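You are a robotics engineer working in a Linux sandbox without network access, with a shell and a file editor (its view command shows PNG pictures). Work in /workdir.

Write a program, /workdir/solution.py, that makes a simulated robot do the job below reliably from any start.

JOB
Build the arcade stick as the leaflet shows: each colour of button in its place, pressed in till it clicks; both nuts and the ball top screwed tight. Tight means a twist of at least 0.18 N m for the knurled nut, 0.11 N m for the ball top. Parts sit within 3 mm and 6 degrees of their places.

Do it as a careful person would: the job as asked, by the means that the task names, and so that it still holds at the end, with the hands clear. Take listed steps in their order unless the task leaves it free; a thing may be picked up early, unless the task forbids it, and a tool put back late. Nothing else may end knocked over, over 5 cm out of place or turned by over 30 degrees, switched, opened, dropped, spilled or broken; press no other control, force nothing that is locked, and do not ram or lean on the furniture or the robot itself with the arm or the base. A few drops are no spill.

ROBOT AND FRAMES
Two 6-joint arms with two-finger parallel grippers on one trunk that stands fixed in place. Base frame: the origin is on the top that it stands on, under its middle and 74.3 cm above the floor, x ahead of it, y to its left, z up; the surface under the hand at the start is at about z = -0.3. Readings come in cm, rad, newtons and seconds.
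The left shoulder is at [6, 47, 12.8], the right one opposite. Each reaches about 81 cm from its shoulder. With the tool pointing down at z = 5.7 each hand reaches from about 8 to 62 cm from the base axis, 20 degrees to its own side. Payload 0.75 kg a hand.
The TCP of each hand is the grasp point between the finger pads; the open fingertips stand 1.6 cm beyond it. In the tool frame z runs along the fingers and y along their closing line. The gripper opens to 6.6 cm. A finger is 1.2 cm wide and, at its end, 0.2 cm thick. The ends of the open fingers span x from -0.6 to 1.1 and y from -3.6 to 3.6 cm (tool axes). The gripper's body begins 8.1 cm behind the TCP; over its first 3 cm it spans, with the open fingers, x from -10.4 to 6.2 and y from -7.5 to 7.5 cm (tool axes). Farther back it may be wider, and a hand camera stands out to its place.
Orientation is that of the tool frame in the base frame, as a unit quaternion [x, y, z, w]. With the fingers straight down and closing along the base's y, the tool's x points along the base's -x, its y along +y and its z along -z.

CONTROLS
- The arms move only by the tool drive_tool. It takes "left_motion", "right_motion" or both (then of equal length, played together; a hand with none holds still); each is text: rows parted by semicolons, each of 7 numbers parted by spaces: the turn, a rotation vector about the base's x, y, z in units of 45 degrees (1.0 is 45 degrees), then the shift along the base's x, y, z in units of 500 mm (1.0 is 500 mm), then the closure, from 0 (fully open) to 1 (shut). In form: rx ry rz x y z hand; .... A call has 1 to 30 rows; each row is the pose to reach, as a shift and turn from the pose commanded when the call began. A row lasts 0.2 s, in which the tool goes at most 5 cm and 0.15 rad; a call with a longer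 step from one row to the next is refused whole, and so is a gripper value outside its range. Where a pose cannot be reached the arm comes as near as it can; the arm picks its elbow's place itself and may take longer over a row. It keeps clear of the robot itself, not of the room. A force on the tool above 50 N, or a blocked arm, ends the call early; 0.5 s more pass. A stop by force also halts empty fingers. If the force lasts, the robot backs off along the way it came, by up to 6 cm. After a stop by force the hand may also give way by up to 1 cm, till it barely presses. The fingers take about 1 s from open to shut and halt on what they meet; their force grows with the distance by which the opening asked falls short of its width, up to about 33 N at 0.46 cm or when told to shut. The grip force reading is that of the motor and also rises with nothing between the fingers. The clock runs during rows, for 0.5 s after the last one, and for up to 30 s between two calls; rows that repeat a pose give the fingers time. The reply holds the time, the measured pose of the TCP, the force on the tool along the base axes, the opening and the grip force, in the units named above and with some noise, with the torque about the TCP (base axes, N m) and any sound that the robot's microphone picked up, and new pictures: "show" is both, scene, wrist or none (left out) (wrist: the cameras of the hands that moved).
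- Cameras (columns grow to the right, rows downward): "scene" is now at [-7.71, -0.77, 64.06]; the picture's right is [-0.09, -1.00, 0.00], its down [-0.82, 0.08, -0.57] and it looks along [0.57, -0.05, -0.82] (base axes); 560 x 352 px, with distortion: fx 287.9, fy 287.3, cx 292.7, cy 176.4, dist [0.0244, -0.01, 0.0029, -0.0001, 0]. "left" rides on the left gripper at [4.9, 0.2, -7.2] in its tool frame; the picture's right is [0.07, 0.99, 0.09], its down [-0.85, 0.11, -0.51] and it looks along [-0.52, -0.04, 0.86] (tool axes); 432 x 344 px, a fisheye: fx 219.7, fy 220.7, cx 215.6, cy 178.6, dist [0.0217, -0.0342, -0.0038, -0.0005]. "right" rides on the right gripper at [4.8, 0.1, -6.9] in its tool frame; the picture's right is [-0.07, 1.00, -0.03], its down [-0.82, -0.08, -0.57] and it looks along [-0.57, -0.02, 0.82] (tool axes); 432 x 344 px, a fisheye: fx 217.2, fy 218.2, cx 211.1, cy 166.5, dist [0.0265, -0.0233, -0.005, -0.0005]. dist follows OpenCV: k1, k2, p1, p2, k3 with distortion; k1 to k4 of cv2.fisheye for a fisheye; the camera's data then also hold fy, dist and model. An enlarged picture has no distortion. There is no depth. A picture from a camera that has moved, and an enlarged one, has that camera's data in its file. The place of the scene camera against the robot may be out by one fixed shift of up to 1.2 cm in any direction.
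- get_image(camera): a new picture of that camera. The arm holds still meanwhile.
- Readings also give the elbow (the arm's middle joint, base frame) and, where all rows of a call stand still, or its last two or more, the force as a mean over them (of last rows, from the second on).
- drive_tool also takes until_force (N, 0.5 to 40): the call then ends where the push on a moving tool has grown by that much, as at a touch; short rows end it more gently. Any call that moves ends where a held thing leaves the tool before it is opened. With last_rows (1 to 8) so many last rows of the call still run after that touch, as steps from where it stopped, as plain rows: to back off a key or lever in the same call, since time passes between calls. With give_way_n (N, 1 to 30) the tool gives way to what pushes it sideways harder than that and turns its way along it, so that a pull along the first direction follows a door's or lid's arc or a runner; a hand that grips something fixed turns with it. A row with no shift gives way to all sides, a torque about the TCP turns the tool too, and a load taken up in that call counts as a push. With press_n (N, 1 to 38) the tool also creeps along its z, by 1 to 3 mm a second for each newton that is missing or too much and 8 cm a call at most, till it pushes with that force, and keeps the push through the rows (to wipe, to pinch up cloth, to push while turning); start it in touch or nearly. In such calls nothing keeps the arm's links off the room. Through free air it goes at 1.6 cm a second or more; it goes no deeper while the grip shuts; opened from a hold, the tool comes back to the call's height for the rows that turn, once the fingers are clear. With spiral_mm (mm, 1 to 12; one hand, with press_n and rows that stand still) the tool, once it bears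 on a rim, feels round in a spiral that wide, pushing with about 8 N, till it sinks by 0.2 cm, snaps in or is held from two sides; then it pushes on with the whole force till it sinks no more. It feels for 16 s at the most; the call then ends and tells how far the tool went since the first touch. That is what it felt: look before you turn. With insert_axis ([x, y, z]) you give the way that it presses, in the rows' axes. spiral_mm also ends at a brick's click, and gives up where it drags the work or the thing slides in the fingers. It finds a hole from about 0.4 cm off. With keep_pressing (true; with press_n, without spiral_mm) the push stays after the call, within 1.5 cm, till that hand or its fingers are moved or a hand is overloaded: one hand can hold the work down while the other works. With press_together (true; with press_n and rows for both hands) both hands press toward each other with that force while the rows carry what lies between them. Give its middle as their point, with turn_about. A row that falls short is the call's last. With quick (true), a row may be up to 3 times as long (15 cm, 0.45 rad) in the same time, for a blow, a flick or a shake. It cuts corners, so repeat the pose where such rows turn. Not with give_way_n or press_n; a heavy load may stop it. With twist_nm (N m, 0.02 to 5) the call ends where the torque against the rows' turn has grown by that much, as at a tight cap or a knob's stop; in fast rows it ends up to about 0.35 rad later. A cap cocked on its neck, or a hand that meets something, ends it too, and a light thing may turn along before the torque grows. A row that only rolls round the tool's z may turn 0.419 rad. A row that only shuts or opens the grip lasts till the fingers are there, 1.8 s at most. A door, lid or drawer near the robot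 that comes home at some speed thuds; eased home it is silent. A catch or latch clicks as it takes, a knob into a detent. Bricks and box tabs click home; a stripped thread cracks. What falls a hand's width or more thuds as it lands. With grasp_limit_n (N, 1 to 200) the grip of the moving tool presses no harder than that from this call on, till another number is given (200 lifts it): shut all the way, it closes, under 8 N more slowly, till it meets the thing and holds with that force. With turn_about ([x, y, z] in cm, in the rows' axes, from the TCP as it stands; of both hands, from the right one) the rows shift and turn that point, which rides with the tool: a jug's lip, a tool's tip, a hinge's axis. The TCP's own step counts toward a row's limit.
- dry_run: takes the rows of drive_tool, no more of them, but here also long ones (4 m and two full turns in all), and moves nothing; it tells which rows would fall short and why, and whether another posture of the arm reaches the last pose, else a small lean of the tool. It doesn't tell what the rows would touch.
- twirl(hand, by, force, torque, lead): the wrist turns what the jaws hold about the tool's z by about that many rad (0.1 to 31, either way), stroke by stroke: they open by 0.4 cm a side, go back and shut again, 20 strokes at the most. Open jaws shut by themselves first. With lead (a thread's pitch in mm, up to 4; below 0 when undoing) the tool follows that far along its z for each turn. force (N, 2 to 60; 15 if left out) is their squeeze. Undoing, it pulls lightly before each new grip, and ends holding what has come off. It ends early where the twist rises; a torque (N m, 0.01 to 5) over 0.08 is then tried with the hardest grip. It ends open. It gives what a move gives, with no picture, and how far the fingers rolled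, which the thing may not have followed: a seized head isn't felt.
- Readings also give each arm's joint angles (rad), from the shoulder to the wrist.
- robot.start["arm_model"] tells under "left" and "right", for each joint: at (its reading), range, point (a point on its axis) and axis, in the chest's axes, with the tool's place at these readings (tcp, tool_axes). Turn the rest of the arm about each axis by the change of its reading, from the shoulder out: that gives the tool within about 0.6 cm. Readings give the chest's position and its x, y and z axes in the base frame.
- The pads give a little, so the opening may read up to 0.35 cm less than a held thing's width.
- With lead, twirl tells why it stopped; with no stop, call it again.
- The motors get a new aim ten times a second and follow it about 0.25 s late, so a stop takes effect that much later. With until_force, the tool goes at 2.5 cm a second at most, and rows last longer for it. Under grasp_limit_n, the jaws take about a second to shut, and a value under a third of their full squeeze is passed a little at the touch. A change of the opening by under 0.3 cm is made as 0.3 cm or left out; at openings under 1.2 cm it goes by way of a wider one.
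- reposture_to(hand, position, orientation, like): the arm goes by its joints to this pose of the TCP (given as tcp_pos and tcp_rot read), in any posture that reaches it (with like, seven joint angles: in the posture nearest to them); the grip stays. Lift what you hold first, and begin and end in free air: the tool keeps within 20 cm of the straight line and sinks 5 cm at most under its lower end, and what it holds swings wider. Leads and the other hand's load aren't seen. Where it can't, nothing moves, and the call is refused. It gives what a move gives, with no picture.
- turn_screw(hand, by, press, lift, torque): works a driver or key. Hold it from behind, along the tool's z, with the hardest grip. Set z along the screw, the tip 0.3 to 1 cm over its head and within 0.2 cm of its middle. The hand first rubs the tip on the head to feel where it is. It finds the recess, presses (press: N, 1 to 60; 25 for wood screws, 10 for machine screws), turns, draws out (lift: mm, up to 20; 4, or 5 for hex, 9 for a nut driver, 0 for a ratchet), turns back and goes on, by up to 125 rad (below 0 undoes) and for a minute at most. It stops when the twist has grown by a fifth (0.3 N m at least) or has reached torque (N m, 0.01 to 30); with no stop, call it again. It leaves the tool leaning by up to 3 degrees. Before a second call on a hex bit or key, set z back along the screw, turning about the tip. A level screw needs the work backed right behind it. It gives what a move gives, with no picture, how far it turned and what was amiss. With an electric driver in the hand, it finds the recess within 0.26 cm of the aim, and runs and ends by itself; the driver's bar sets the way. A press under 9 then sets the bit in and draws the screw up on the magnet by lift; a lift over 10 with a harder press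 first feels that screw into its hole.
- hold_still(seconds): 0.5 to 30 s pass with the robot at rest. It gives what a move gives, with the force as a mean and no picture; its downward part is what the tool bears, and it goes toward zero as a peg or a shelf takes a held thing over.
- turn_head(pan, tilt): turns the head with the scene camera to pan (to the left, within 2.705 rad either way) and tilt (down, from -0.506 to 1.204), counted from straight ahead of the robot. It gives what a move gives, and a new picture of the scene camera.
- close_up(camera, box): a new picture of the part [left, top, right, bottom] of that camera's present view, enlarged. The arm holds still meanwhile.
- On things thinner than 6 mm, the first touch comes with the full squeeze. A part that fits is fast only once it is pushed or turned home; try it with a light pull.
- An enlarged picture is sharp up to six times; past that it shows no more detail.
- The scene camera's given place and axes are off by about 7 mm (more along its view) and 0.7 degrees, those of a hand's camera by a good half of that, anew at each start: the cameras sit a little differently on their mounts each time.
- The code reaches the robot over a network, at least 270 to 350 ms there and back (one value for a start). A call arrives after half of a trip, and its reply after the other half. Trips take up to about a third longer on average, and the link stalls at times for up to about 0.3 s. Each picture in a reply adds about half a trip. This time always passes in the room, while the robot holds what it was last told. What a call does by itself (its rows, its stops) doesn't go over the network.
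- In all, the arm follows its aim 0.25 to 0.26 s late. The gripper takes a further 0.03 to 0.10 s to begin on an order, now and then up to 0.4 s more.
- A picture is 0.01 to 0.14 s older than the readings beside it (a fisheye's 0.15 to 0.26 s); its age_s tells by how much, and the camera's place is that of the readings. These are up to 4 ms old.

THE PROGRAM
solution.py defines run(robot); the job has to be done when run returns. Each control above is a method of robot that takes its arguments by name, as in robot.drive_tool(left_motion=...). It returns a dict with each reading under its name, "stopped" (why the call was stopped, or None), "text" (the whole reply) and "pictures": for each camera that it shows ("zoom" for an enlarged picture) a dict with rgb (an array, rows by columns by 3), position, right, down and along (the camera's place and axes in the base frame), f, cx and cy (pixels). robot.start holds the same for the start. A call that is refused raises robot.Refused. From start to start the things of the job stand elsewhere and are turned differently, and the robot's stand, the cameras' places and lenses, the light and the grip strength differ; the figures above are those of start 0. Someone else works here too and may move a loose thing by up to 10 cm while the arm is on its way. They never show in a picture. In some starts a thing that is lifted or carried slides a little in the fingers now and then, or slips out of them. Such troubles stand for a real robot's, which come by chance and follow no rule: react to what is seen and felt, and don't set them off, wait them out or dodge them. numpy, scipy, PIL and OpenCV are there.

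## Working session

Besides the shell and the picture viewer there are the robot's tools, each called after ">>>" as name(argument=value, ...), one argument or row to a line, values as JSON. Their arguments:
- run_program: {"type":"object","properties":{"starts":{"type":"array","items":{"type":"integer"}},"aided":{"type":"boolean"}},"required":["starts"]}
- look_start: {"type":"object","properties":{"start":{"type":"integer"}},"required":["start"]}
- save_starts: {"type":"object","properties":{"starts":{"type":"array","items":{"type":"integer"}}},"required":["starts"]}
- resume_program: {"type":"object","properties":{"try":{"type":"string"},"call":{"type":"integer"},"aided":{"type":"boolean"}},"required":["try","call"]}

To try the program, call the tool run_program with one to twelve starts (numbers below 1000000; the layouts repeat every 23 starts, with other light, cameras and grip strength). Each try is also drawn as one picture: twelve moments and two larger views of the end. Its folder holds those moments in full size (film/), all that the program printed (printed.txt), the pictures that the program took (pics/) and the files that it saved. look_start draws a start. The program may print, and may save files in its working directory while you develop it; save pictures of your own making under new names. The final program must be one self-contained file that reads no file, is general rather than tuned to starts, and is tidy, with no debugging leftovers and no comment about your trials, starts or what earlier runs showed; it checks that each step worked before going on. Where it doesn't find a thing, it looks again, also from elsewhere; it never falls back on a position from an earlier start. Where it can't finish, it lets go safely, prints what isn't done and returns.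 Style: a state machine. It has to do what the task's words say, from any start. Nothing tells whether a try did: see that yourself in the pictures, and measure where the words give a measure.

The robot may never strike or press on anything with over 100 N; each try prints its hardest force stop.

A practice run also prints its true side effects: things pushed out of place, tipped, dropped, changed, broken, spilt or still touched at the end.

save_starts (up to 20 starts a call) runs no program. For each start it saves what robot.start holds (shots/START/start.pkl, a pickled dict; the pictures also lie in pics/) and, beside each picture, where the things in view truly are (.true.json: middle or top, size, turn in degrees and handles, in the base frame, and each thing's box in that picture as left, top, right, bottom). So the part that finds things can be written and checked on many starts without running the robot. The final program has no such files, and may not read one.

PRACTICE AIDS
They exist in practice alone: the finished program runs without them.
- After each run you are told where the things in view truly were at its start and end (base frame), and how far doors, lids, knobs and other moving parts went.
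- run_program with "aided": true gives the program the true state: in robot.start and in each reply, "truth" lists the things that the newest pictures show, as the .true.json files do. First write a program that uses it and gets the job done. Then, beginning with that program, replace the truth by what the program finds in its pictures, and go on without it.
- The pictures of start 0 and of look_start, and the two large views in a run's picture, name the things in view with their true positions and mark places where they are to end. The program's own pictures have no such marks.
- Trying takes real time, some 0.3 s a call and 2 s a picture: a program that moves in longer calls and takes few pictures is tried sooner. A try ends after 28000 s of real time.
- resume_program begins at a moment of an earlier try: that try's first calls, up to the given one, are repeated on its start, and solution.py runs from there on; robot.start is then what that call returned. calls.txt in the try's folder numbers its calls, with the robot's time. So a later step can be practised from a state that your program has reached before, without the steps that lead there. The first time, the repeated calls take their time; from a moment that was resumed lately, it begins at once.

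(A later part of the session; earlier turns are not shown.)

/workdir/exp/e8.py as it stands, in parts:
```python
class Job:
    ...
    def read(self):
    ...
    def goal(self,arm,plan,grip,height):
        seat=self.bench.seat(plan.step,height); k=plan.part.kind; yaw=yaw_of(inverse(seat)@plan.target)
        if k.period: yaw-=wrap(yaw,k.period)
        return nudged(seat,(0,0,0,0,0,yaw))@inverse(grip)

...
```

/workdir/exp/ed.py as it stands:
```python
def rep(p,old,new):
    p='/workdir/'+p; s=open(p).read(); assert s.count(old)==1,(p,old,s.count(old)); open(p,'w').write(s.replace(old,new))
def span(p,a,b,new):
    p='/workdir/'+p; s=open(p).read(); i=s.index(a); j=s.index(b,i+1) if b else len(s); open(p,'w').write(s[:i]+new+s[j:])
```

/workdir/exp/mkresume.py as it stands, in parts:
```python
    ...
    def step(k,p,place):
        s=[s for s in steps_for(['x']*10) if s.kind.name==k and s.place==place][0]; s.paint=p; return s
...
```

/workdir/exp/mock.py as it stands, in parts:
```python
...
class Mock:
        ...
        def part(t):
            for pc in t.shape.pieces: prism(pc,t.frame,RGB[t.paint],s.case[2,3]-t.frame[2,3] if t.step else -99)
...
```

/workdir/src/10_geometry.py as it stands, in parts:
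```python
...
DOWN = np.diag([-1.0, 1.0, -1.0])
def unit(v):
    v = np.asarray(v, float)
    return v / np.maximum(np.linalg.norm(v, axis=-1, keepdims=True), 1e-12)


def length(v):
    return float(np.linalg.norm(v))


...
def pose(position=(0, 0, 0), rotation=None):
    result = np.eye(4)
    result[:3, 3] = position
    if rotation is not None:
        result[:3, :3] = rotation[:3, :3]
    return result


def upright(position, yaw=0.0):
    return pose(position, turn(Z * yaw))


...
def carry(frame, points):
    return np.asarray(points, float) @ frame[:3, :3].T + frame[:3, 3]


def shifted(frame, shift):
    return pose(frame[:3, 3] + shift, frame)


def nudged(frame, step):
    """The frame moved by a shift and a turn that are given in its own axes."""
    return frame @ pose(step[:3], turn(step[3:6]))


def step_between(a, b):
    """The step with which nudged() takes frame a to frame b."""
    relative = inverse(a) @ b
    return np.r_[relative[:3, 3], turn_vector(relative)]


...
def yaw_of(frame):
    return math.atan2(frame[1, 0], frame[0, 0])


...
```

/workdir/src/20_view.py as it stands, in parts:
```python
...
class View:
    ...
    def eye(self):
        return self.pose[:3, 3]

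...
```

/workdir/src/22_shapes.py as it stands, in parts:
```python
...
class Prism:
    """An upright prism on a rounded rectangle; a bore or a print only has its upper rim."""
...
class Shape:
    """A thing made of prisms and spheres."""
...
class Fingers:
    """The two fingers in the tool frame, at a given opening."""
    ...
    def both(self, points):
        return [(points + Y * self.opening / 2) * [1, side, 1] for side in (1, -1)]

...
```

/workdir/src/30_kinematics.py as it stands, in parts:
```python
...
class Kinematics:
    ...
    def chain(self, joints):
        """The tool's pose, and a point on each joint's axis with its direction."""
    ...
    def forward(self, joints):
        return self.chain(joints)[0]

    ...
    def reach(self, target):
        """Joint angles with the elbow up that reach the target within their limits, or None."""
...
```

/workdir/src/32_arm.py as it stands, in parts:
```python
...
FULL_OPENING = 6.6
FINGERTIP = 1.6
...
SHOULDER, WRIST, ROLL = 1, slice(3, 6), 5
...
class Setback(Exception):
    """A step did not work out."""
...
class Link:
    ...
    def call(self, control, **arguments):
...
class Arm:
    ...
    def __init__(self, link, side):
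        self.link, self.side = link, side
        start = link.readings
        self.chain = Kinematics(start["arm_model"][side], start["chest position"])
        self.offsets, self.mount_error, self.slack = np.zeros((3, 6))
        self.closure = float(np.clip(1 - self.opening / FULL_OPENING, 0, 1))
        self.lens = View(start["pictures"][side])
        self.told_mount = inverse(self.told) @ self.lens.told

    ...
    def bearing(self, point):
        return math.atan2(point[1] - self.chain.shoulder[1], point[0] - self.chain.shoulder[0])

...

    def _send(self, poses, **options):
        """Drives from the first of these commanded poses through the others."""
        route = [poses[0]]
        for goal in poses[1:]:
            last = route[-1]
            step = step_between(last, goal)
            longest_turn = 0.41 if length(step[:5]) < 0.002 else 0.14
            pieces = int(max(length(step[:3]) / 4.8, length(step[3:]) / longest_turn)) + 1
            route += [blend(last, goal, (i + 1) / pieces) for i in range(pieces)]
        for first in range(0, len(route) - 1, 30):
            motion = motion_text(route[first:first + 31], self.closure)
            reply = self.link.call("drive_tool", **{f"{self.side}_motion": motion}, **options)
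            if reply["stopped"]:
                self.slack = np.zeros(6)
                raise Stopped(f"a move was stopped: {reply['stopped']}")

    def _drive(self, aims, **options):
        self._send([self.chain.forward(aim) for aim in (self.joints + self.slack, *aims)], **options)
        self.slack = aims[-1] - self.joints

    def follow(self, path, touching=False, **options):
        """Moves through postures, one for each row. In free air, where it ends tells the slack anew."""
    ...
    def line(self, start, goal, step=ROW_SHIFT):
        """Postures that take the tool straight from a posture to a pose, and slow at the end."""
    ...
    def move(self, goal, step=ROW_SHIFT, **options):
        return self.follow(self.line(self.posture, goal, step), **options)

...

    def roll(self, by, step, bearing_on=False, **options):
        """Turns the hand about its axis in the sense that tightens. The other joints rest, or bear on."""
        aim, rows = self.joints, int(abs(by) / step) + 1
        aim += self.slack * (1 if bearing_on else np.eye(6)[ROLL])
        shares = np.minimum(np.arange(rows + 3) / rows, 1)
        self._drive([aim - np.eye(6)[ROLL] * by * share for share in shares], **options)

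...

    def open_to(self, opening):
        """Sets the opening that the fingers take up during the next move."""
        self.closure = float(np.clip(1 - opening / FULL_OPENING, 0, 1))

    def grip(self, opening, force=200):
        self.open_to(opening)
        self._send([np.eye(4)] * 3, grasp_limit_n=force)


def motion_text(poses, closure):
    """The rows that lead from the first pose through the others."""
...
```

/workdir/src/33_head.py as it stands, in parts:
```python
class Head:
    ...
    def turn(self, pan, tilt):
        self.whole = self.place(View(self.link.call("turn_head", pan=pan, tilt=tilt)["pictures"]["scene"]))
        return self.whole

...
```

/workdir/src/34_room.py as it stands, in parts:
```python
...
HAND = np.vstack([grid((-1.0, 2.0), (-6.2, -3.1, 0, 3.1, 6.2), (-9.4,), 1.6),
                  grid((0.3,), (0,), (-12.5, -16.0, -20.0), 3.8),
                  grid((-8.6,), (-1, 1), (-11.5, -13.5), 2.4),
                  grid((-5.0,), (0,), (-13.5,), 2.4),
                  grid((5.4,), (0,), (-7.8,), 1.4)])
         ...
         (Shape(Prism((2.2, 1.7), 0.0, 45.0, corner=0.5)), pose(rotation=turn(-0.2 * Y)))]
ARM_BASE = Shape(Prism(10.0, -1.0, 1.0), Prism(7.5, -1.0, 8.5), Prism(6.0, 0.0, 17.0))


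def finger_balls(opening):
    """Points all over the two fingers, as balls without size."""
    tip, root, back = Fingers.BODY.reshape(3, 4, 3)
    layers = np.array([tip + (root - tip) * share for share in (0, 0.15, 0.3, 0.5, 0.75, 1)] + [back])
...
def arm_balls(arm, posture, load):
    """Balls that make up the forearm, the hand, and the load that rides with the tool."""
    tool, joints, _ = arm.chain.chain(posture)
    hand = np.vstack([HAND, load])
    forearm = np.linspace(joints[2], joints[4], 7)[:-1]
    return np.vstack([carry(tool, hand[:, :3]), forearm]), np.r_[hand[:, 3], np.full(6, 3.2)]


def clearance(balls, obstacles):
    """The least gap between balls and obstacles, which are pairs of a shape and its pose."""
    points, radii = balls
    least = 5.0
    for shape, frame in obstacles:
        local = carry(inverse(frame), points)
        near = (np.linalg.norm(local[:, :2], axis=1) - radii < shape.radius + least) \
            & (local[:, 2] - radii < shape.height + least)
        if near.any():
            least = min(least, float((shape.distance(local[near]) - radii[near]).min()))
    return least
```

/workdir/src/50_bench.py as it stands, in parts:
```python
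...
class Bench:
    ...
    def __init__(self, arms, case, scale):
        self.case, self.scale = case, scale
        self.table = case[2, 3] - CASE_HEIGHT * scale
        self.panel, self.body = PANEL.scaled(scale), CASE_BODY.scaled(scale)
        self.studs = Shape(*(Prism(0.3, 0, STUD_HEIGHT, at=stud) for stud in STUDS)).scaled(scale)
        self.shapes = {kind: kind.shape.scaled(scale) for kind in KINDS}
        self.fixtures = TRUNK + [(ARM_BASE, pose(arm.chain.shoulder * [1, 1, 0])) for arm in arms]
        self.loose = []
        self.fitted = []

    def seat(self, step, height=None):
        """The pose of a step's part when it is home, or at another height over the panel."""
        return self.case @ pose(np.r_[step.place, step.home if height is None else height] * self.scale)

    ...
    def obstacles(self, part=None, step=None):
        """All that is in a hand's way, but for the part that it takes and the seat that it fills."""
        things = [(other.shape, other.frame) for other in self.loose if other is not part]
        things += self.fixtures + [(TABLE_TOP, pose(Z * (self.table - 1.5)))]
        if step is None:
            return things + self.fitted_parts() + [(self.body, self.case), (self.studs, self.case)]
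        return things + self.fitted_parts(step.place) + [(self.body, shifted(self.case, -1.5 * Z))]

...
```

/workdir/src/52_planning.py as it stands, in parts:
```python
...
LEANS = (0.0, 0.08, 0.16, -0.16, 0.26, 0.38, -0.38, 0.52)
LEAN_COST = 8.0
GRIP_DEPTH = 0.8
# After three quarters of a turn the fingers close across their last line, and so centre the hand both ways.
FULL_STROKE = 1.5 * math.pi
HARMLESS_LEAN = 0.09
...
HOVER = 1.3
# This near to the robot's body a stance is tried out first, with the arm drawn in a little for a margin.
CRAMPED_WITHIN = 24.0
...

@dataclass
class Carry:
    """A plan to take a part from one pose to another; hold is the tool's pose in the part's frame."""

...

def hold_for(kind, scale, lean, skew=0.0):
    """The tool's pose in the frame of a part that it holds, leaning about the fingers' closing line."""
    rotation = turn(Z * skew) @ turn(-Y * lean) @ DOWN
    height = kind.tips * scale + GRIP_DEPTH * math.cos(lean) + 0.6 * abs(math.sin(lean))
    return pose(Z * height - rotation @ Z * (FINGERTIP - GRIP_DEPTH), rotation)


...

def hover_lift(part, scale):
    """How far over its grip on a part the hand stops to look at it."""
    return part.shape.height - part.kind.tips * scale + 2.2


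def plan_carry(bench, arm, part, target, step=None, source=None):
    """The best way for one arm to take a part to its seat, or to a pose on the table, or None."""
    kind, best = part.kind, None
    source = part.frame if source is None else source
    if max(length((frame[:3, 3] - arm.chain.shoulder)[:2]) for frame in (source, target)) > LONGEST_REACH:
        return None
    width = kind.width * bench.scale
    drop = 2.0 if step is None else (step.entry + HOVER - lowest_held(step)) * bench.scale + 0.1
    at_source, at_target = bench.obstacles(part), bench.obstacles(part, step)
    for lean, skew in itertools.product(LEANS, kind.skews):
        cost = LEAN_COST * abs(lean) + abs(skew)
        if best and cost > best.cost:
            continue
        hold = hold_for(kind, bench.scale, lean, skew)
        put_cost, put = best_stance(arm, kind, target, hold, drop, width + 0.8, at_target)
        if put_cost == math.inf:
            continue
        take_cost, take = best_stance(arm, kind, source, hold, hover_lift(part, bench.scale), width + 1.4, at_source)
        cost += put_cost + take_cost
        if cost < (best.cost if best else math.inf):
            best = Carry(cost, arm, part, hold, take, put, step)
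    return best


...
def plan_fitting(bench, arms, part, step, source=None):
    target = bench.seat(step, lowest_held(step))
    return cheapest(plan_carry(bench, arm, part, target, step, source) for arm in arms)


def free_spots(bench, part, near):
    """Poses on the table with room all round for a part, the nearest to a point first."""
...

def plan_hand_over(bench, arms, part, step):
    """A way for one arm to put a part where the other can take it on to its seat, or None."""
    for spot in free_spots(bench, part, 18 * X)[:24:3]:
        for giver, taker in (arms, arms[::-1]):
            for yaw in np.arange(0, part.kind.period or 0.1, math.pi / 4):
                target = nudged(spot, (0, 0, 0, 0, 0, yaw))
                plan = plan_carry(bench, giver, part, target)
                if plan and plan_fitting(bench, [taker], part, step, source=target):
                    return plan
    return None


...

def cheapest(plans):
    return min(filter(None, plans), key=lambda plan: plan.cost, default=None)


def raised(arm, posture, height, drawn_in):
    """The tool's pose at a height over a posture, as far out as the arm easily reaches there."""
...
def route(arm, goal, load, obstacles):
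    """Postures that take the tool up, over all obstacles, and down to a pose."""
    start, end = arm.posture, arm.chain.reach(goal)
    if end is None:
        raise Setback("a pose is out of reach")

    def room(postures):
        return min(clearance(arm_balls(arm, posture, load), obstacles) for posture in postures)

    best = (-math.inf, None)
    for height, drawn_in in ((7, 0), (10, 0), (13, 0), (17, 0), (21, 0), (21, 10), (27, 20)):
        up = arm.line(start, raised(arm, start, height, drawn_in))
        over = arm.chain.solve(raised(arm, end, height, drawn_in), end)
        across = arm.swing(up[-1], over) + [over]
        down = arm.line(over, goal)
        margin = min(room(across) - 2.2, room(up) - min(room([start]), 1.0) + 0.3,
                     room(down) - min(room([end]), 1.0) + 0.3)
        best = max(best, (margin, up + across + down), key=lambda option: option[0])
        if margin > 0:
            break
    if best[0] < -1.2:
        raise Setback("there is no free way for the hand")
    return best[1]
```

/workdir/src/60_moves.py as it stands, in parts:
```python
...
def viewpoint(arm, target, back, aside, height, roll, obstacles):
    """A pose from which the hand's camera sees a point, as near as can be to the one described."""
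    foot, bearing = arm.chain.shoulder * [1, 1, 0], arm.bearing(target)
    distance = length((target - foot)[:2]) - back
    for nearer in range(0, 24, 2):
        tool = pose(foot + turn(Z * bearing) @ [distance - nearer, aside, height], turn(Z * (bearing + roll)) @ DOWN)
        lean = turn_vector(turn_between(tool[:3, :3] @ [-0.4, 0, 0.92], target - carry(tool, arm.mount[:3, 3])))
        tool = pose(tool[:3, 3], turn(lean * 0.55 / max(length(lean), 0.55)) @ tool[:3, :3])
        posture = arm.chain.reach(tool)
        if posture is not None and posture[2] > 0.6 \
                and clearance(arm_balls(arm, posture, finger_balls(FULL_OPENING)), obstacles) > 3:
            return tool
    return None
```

```bash
cd /workdir && cat exp/ed.py && cat src/40_calibration.py && sed -n 1,54p src/42_case.py | grep -n "def \|\"\"\"" && grep -n "def \|class " exp/mock.py
```

```text
def rep(p,old,new):
    p='/workdir/'+p; s=open(p).read(); assert s.count(old)==1,(p,old,s.count(old)); open(p,'w').write(s.replace(old,new))
def span(p,a,b,new):
    p='/workdir/'+p; s=open(p).read(); i=s.index(a); j=s.index(b,i+1) if b else len(s); open(p,'w').write(s[:i]+new+s[j:])
# --------------------------------------------------------------------------
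# Calibration: joint offsets, camera mounts, and the case's pose and size
# --------------------------------------------------------------------------

OFFSET_DOUBT = np.radians([1.8, 1.2, 1.6, 3.5, 2.2, 3.0])
MOUNT_DOUBT = np.array([0.35, 0.35, 0.5, 0.007, 0.007, 0.007])
ARM_PLAY = np.array([0.05, 0.05, 0.05, 0.0025, 0.0025, 0.0025])
FINGER_PLAY = np.array([0.01, 0.01, 0.02, 0.001, 0.001, 0.001])


def camera_weight(seen, information, play):
    """Weights for errors of a camera's pose, from the fit of a thing that it sees at this pose."""
    rotation, position = seen[:3, :3], seen[:3, 3]
    adjoint = np.block([[rotation, np.cross(position, rotation.T).T], [np.zeros((3, 3)), rotation]])
    doubt = 4 * adjoint @ np.linalg.inv(information + np.eye(6)) @ adjoint.T + np.diag(play**2)
    return np.linalg.cholesky(np.linalg.inv(doubt)).T


class Calibration:
    """Makes the hands' sightings of the case, and of their own fingers, agree."""

    def __init__(self, arms, case, scale):
        self.arms, self.case, self.scale = arms, case, scale
        self.guess = np.r_[case[:3, 3], yaw_of(case), scale]
        self.values = np.r_[np.zeros(12 * len(arms)), self.guess]
        self.case_sightings, self.finger_sightings = [], []

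    def sight_case(self, arm, view):
        """Learns from a picture of the case, and tells whether the case was found in it."""
        fit = search_case(view, PANEL.scaled(self.scale), self.case, 4.0)
        if fit.support < 0.55:
            return False
        seen = inverse(view.pose) @ fit.frame
        weight = camera_weight(seen, fit.information, ARM_PLAY)
        nominal = pose(seen[:3, 3] / self.scale, seen)
        self.case_sightings.append((arm, arm.joints, inverse(arm.told) @ view.told, nominal, weight))
        self._solve()
        return True

    def sight_fingers(self, arm):
        """Learns how a camera sits on its hand from a picture of the fingers."""
        view = arm.look(half_angle=0.52)
        view.clear[:] = 1
        starts = [shifted(arm.tool, view.pose[:3, 2] * farther) for farther in (-0.6, -0.3, 0, 0.3, 0.6)]
        fit = max((track(view, Fingers(arm.opening), start, (0.5, 0.5, 0.5, 0.007, 0.007, 0.007), 0.8, False, Z)
                   for start in starts), key=lambda fit: fit.support)
        seen = inverse(view.pose) @ fit.frame
        weight = camera_weight(seen, fit.information, FINGER_PLAY)
        self.finger_sightings.append((arm, inverse(arm.told) @ view.told, inverse(seen), weight))
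        self._solve()

    def _misfits(self, values):
        errors = dict(zip(self.arms, values[:-5].reshape(-1, 2, 6)))
        case, scale = upright(values[-5:-2], values[-2]), values[-1]
        misfits = [(values[-5:] - self.guess) / [1.5, 1.5, 1.0, 0.03, 0.04]]
        for offsets, mount_error in errors.values():
            misfits += [offsets / OFFSET_DOUBT, mount_error / MOUNT_DOUBT]
        for arm, mount, camera, weight in self.finger_sightings:
            misfits.append(weight @ step_between(camera, nudged(mount, errors[arm][1])))
        for arm, joints, mount, nominal, weight in self.case_sightings:
            offsets, mount_error = errors[arm]
            by_arm = nudged(arm.chain.forward(joints + offsets) @ mount, mount_error)
            by_sight = case @ inverse(pose(nominal[:3, 3] * scale, nominal))
            misfits.append(weight @ step_between(by_sight, by_arm))
        return np.concatenate(misfits)

    def _solve(self):
        self.values = least_squares(self._misfits, self.values, x_scale="jac", loss="soft_l1",
                                    f_scale=3.0, max_nfev=25).x
        for arm, (offsets, mount_error) in zip(self.arms, self.values[:-5].reshape(-1, 2, 6)):
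            arm.offsets, arm.mount_error = offsets, mount_error
        self.case, self.scale = upright(self.values[-5:-2], self.values[-2]), self.values[-1]
8:def level_grid(xs, ys, height):
9:    """Points of a level plane as an image: columns go along x and rows along y."""
14:def blueness(rgb):
18:def guess_case(view, height):
19:    """The case's rough pose and size, by the blue of its panel, in a whole scene picture."""
37:def search_case(view, panel, frame, reach_cm):
38:    """Fits the panel from a pose that may be some centimetres and degrees off."""
6:class Thing:
7:    def __init__(s,kind,paint,frame,scale): s.kind,s.paint,s.frame,s.shape,s.step,s.clicked=kind,paint,frame,kind.shape.scaled(scale),None,False
8:class Mock:
9:    class Refused(Exception): pass
10:    def __init__(s):
28:    def free(s,c,r):
32:    def tool(s,h): return s.K[h].forward(s.q[h])
33:    def reply(s,text='',pics=None,stopped=None):
38:    def drop(s,h):
42:    def drive_tool(s,left_motion=None,right_motion=None,**o):
78:    def dry_run(s,**k): return s.reply('fine')
79:    def hold_still(s,seconds): return s.reply()
80:    def picture(s,P,base):
82:        def fill(pts,col):
84:        def prism(pc,F,col,floor=-99):
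93:        def case():
99:        def part(t):
112:    def turn_head(s,pan,tilt):
115:    def close_up(s,camera,box):
121:def _nofingers(self,arm): _sf(self,arm); a,m,_,w=self.finger_sightings.pop(); self.finger_sightings.append((a,m,m,w)); self._solve()
```

```bash
cd /workdir/exp && cat > /tmp/e1.py <<'EOF'
from ed import *
# ---- room
rep('src/34_room.py','''Prism(6.0, 0.0, 17.0))
''','''Prism(6.0, 0.0, 17.0))
# The room about the trunk and about an arm's foot that the robot keeps its hands out of, give or take GUARD_DOUBT.
TRUNK_GUARD = Shape(Prism((4.1, 5.3), -9.0, 5.8, at=(1.0, 0.0)), Prism(2.2, 0.0, 30.0, at=(-1.0, 0.0)))
ARM_GUARD = Shape(Prism((11.6, 10.1), -9.0, 7.7, corner=9.6, at=(-0.4, 0.0)), Prism(5.2, 0.0, 37.0))
GUARD_DOUBT = 1.3
''')
rep('src/34_room.py','''def clearance(balls, obstacles):''','''def leeway(arm, posture):
    """About how far the hand stays from the room that the robot guards."""
    hand = np.vstack([HAND, np.c_[np.vstack(Fingers(FULL_OPENING).both(Fingers.BODY)), np.zeros(24)]])
    balls = carry(arm.chain.forward(posture - arm.offsets), hand[:, :3]), hand[:, 3]
    return clearance(balls, [(TRUNK_GUARD, pose()), (ARM_GUARD, pose(arm.foot))])


def clearance(balls, obstacles):''')
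# ---- arm
rep('src/32_arm.py','''        self.offsets, self.mount_error, self.slack = np.zeros((3, 6))
''','''        self.foot = self.chain.shoulder * [1, 1, 0]
        self.offsets, self.mount_error, self.slack = np.zeros((3, 6))
        self.tried_out, self.bad_stances = {}, []
''')
span('src/32_arm.py','    def roll(self','    def open_to','''    def roll(self, by, step, keep_aim=False):
        """Turns the hand about its axis in the sense that tightens. The other joints rest, or keep their aim."""
        aim, rows = self.joints, int(abs(by) / step) + 1
        aim += self.slack * (1 if keep_aim else np.eye(6)[ROLL])
        shares = np.minimum(np.arange(rows + 2) / rows, 1)
        self._drive([aim - np.eye(6)[ROLL] * by * share for share in shares])

    def admits(self, tool, lift):
        """Whether the robot lets the tool come down to a pose, with a little room to spare toward its body."""
        key = (np.rint(tool / [0.1, 0.1, 0.1, 0.2]) + 0.0).tobytes()
        if key not in self.tried_out:
            inward = min((self.foot - tool[:3, 3], -tool[:3, 3]), key=length) * [1, 1, 0]
            postures = [self.chain.reach(shifted(tool, 0.3 * unit(inward) + Z * height)) for height in (lift, 0)]
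            if any(posture is None for posture in postures):
                return False
            high, low = np.array(postures) - self.offsets
            aims = [*np.linspace(self.joints + self.slack, high, 14), *np.linspace(high, low, 4)]
            motion = motion_text([self.chain.forward(aim) for aim in aims], self.closure)
            self.tried_out[key] = "fall short" not in self.link.call("dry_run", **{f"{self.side}_motion": motion})["text"]
        return self.tried_out[key]

''')
rep('src/32_arm.py','''        self._send([np.eye(4)] * 3, grasp_limit_n=force)
''','''        self._drive([self.joints + self.slack] * 2)
''')
rep('src/32_arm.py','def grip(self, opening, force=200):','def grip(self, opening):')
s=open('../src/32_arm.py').read().replace(', **options','').replace('        return self.follow(self.line','        self.follow(self.line'); open('../src/32_arm.py','w').write(s)
rep('src/50_bench.py','pose(arm.chain.shoulder * [1, 1, 0])','pose(arm.foot)')
rep('src/60_moves.py','foot, bearing = arm.chain.shoulder * [1, 1, 0], arm.bearing(target)','foot, bearing = arm.foot, arm.bearing(target)')
# ---- planning
span('src/52_planning.py','LEANS = ','LEAN_COST','''LEANS = (0.0, 0.08, 0.16, -0.16, 0.26, -0.26, 0.38, -0.38, 0.52)
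# A grip is a lean, and how far short of a part's middle the fingers stay. Short grips only serve
# to fetch a part from close by the robot's body.
FITTING_GRIPS = [(lean, 0.0) for lean in LEANS]
FETCHING_GRIPS = FITTING_GRIPS + [(-0.52, 0.0), *itertools.product((-0.38, -0.52, -0.66), (0.35, 0.7))]
''')
span('src/52_planning.py','# This near to the robot','\n\n@dataclass','''DESCENT = 3.5  # after so long a way straight down, the joints stick in a way that can be foreseen
''')
span('src/52_planning.py','def hold_for','def hover_lift','''def hold_for(kind, scale, lean, skew=0.0, short=0.0):
    """The tool's pose in the frame of a part that it holds, leaning about the fingers' closing line."""
    rotation = turn(-Y * lean) @ DOWN
    height = kind.tips * scale + GRIP_DEPTH * math.cos(lean) + 0.6 * abs(math.sin(lean))
    return upright(Z * height, skew) @ pose(X * short - rotation @ Z * (FINGERTIP - GRIP_DEPTH), rotation)


def stance_cost(arm, tool, lift, fingers, obstacles):
    """How awkward it is to bring the tool down to a pose from some way above it."""
    high = arm.chain.reach(shifted(tool, Z * lift))
    low = None if high is None else arm.chain.reach(tool)
    if low is None:
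        return math.inf
    room = min(clearance(arm_balls(arm, posture, fingers), obstacles) for posture in (low, (low + high) / 2))
    spare = leeway(arm, low)
    if room < 0.1 or spare < -GUARD_DOUBT / 2:
        return math.inf
    failures = sum(length(step_between(tool, bad) * [0.5, 0.5, 0.5, 5, 5, 3]) < 1 for bad in arm.bad_stances)
    return (2.0 * max(1.5 - room, 0) ** 2 + 2.0 * max(GUARD_DOUBT + 0.5 - spare, 0) ** 2
            + 4.0 * max(0.6 - high[2], 0) + 0.15 * low[5] ** 2 + 4.0 * failures)


def best_stance(arm, kind, frame, hold, lift, opening, obstacles):
    """The cost and the pose of the handiest among a part's poses that look the same."""
    fingers = finger_balls(min(opening, FULL_OPENING))
    first = 0.0 if kind.period else arm.bearing(frame[:3, 3]) - yaw_of(frame)
    frames = [nudged(frame, (0, 0, 0, 0, 0, first + yaw)) for yaw in np.arange(0, 6.28, kind.period or math.pi / 8)]
    stances = sorted(((stance_cost(arm, turned @ hold, lift, fingers, obstacles), turned) for turned in frames),
                     key=lambda stance: stance[0])
    for cost, turned in stances[:3]:
        tool = turned @ hold
        if cost < math.inf and (leeway(arm, arm.chain.reach(tool)) > GUARD_DOUBT + 0.5 or arm.admits(tool, lift)):
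            return cost, turned
    return math.inf, None


''')
span('src/52_planning.py','    for lean, skew in itertools.product(LEANS','        put_cost, put','''    for (lean, short), skew in itertools.product(FITTING_GRIPS if step else FETCHING_GRIPS, kind.skews):
        cost = LEAN_COST * (abs(lean) + short) + abs(skew)
        if best and cost > best.cost:
            continue
        hold = hold_for(kind, bench.scale, lean, skew, short)
''')
span('src/52_planning.py','def plan_hand_over','def cheapest','''def plan_relay(bench, arms, part, step):
    """The best way to put a part on a spot from which an arm can take it on to its seat, or None."""
    givers = [arm for arm in arms if plan_carry(bench, arm, part, part.frame)]
    nearby = part.spot + 12 * unit(30 * X - part.spot)
    spots = free_spots(bench, part, nearby)[:9:3] + free_spots(bench, part, 18 * X)[:30:3] if givers else []
    plans = []
    for spot, yaw in itertools.product(spots, np.arange(0, part.kind.period or 0.1, math.pi / 4)):
        target = nudged(spot, (0, 0, 0, 0, 0, yaw))
        onward = plan_fitting(bench, arms, part, step, source=target)
        plan = onward and cheapest(plan_carry(bench, arm, part, target) for arm in givers)
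        if plan:
            plan.cost += RELAY_COST + onward.cost
            plans.append(plan)
            if onward.cost < 2.5:
                break
    return cheapest(plans)


def plan_setting_down(bench, arm, part, hold):
    """A pose on the table for a part that is in the hand."""
    for spot in free_spots(bench, part, arm.tool[:3, 3] + 15 * unit(arm.foot - arm.tool[:3, 3]))[::2]:
        put = best_stance(arm, part.kind, spot, hold, 2.0, FULL_OPENING, bench.obstacles())[1]
        if put is not None and length(spot[:3, 3] - arm.foot) > 22:
            return put
    raise Setback(f"there is no room to put the {part.kind.name} down")


def plan_turning(bench, arm, step):
    """The angle of the strokes in which an arm can screw a part, and the tool's pose where they begin."""
    foot = bench.seat(step)[:3, 3]
    lift = bench.shapes[step.kind].height - step.kind.tips * bench.scale + 1.6
    for lean in np.arange(0, max(LEANS), 0.02):
        tool = upright(foot, arm.bearing(foot)) @ hold_for(step.kind, bench.scale, lean)
        if arm.chain.reach(shifted(tool, Z * lift + 0.3 * unit(foot - arm.foot))) is not None:
            stroke = FULL_STROKE if lean < HARMLESS_LEAN else 2 * math.asin(HARMLESS_LEAN / lean)
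            return stroke, nudged(tool, (0, 0, 0, 0, 0, -stroke / 2)), lift
    return 0.0, None, lift


''')
rep('src/52_planning.py','LEAN_COST = 8.0\n','LEAN_COST, RELAY_COST = 8.0, 4.0\n')
rep('src/52_planning.py','raised(arm, end, height, drawn_in), end)','raised(arm, end, max(height, goal[2, 3] + DESCENT), drawn_in), end)')
EOF
cp /tmp/e1.py ./_e.py && python3 _e.py && sed -n 42,77p mock.py
```

```text
    def drive_tool(s,left_motion=None,right_motion=None,**o):
        h='left' if left_motion else 'right'; rows=np.array([r.split() for r in (left_motion or right_motion).split(';')],float); c0=s.cmd[h]; K=s.K[h]; text=''; s.t+=1.1+.2*len(rows)
        for r in rows:
            c=pose(c0[:3,3]+50*r[3:6],turn(r[:3]*math.pi/4)@c0[:3,:3]); e=step_between(s.cmd[h],c)
            if length(e[:3])>5 or length(e[3:])>(.419 if length(e[3:5])<.002 else .15) or len(rows)>30: raise s.Refused('step')
            s.cmd[h]=c; a=K.solve(c,s.aim[h])
            if a is None: text+='\nunreachable aim'; continue
            s.aim[h]=a; out=length((s.tool(h)[:3,3]-K.shoulder)[:2]); b=np.array([2.2,6.5+.265*out,8,2.2,3,2])*1e-3; a=a+s.rng.normal(0,.0006,6)*(length(e)>1e-6)
            q=np.clip(s.q[h],a-b,a+b); T=K.forward(q); deep=0
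            for t in s.things:
                tip=carry(inverse(t.frame),carry(s.tool(h),Z*1.6))
                if t.step and t.kind in BUTTONS and s.w[h]<.3 and length(tip[:2])<1.4:
                    deep=t.frame[2,3]+t.shape.height-lowest_tip(T)
                    if deep>1.2 and not t.clicked: t.clicked=True; text+='\nheard: snap'
            if s.held[h] and s.held[h][0].kind in TWISTS:
                p=carry(inverse(s.case),(T@s.held[h][1])[:3,3])/s.scale
                deep=max([k.entry-.7-p[2] for k in s.steps if k.kind is s.held[h][0].kind and length(p[:2]-k.place)<.5 and not s.held[h][0].step]+[0])
            if deep>0 and T[2,3]<s.tool(h)[2,3]: q=s.q[h]+(q-s.q[h])*max(0,1-deep/(s.tool(h)[2,3]-T[2,3]))
            dq=s.q[h][5]-q[5]; s.q[h]=q; T=s.tool(h); w=6.6*(1-r[6]); s.M=0
            if s.held[h] and s.held[h][0].kind in TWISTS and s.held[h][0].step:
                t=s.held[h][0]; t.turned=getattr(t,'turned',0)+dq; s.M=max(0,t.turned-12)*.8
                if s.M>o.get('twist_nm',9): s.cmd[h]=T; return s.reply('torque grew',stopped='torque')
            if s.held[h]:
                t,g=s.held[h]; t.frame=T@g
                if w>s.w[h]: s.drop(h)
                elif 'slip%d'%s.grips in EV and length(e[:3])>2.5:
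                    s.held[h]=None; t.frame=s.free(t.frame[:2,3],9); s.w[h]=0; s.cmd[h]=T; return s.reply('the held thing left',stopped='the held thing left the tool')
                else: continue
            for t in s.things:
                m=carry(inverse(T),carry(t.frame,Z*(t.kind.tips*s.scale+.8))); tw=t.kind.width*s.scale-.2
                if w<tw<s.w[h] and abs(m[0])<1 and abs(m[1])<.8 and abs(m[2]-.8)<.6:
                    g=inverse(T)@t.frame; g[1,3]=0; s.held[h]=(t,g); w=tw; s.grips+=1
            s.w[h]=w
        for t in s.things:
            if 'move%d'%s.grips in EV and not s.held[h] and not t.step and length((t.frame-s.tool(h))[:2,3])<1.5 and s.tool(h)[2,3]<13: EV.remove('move%d'%s.grips); t.frame=s.free(t.frame[:2,3],8)
        return s.reply(text)
```

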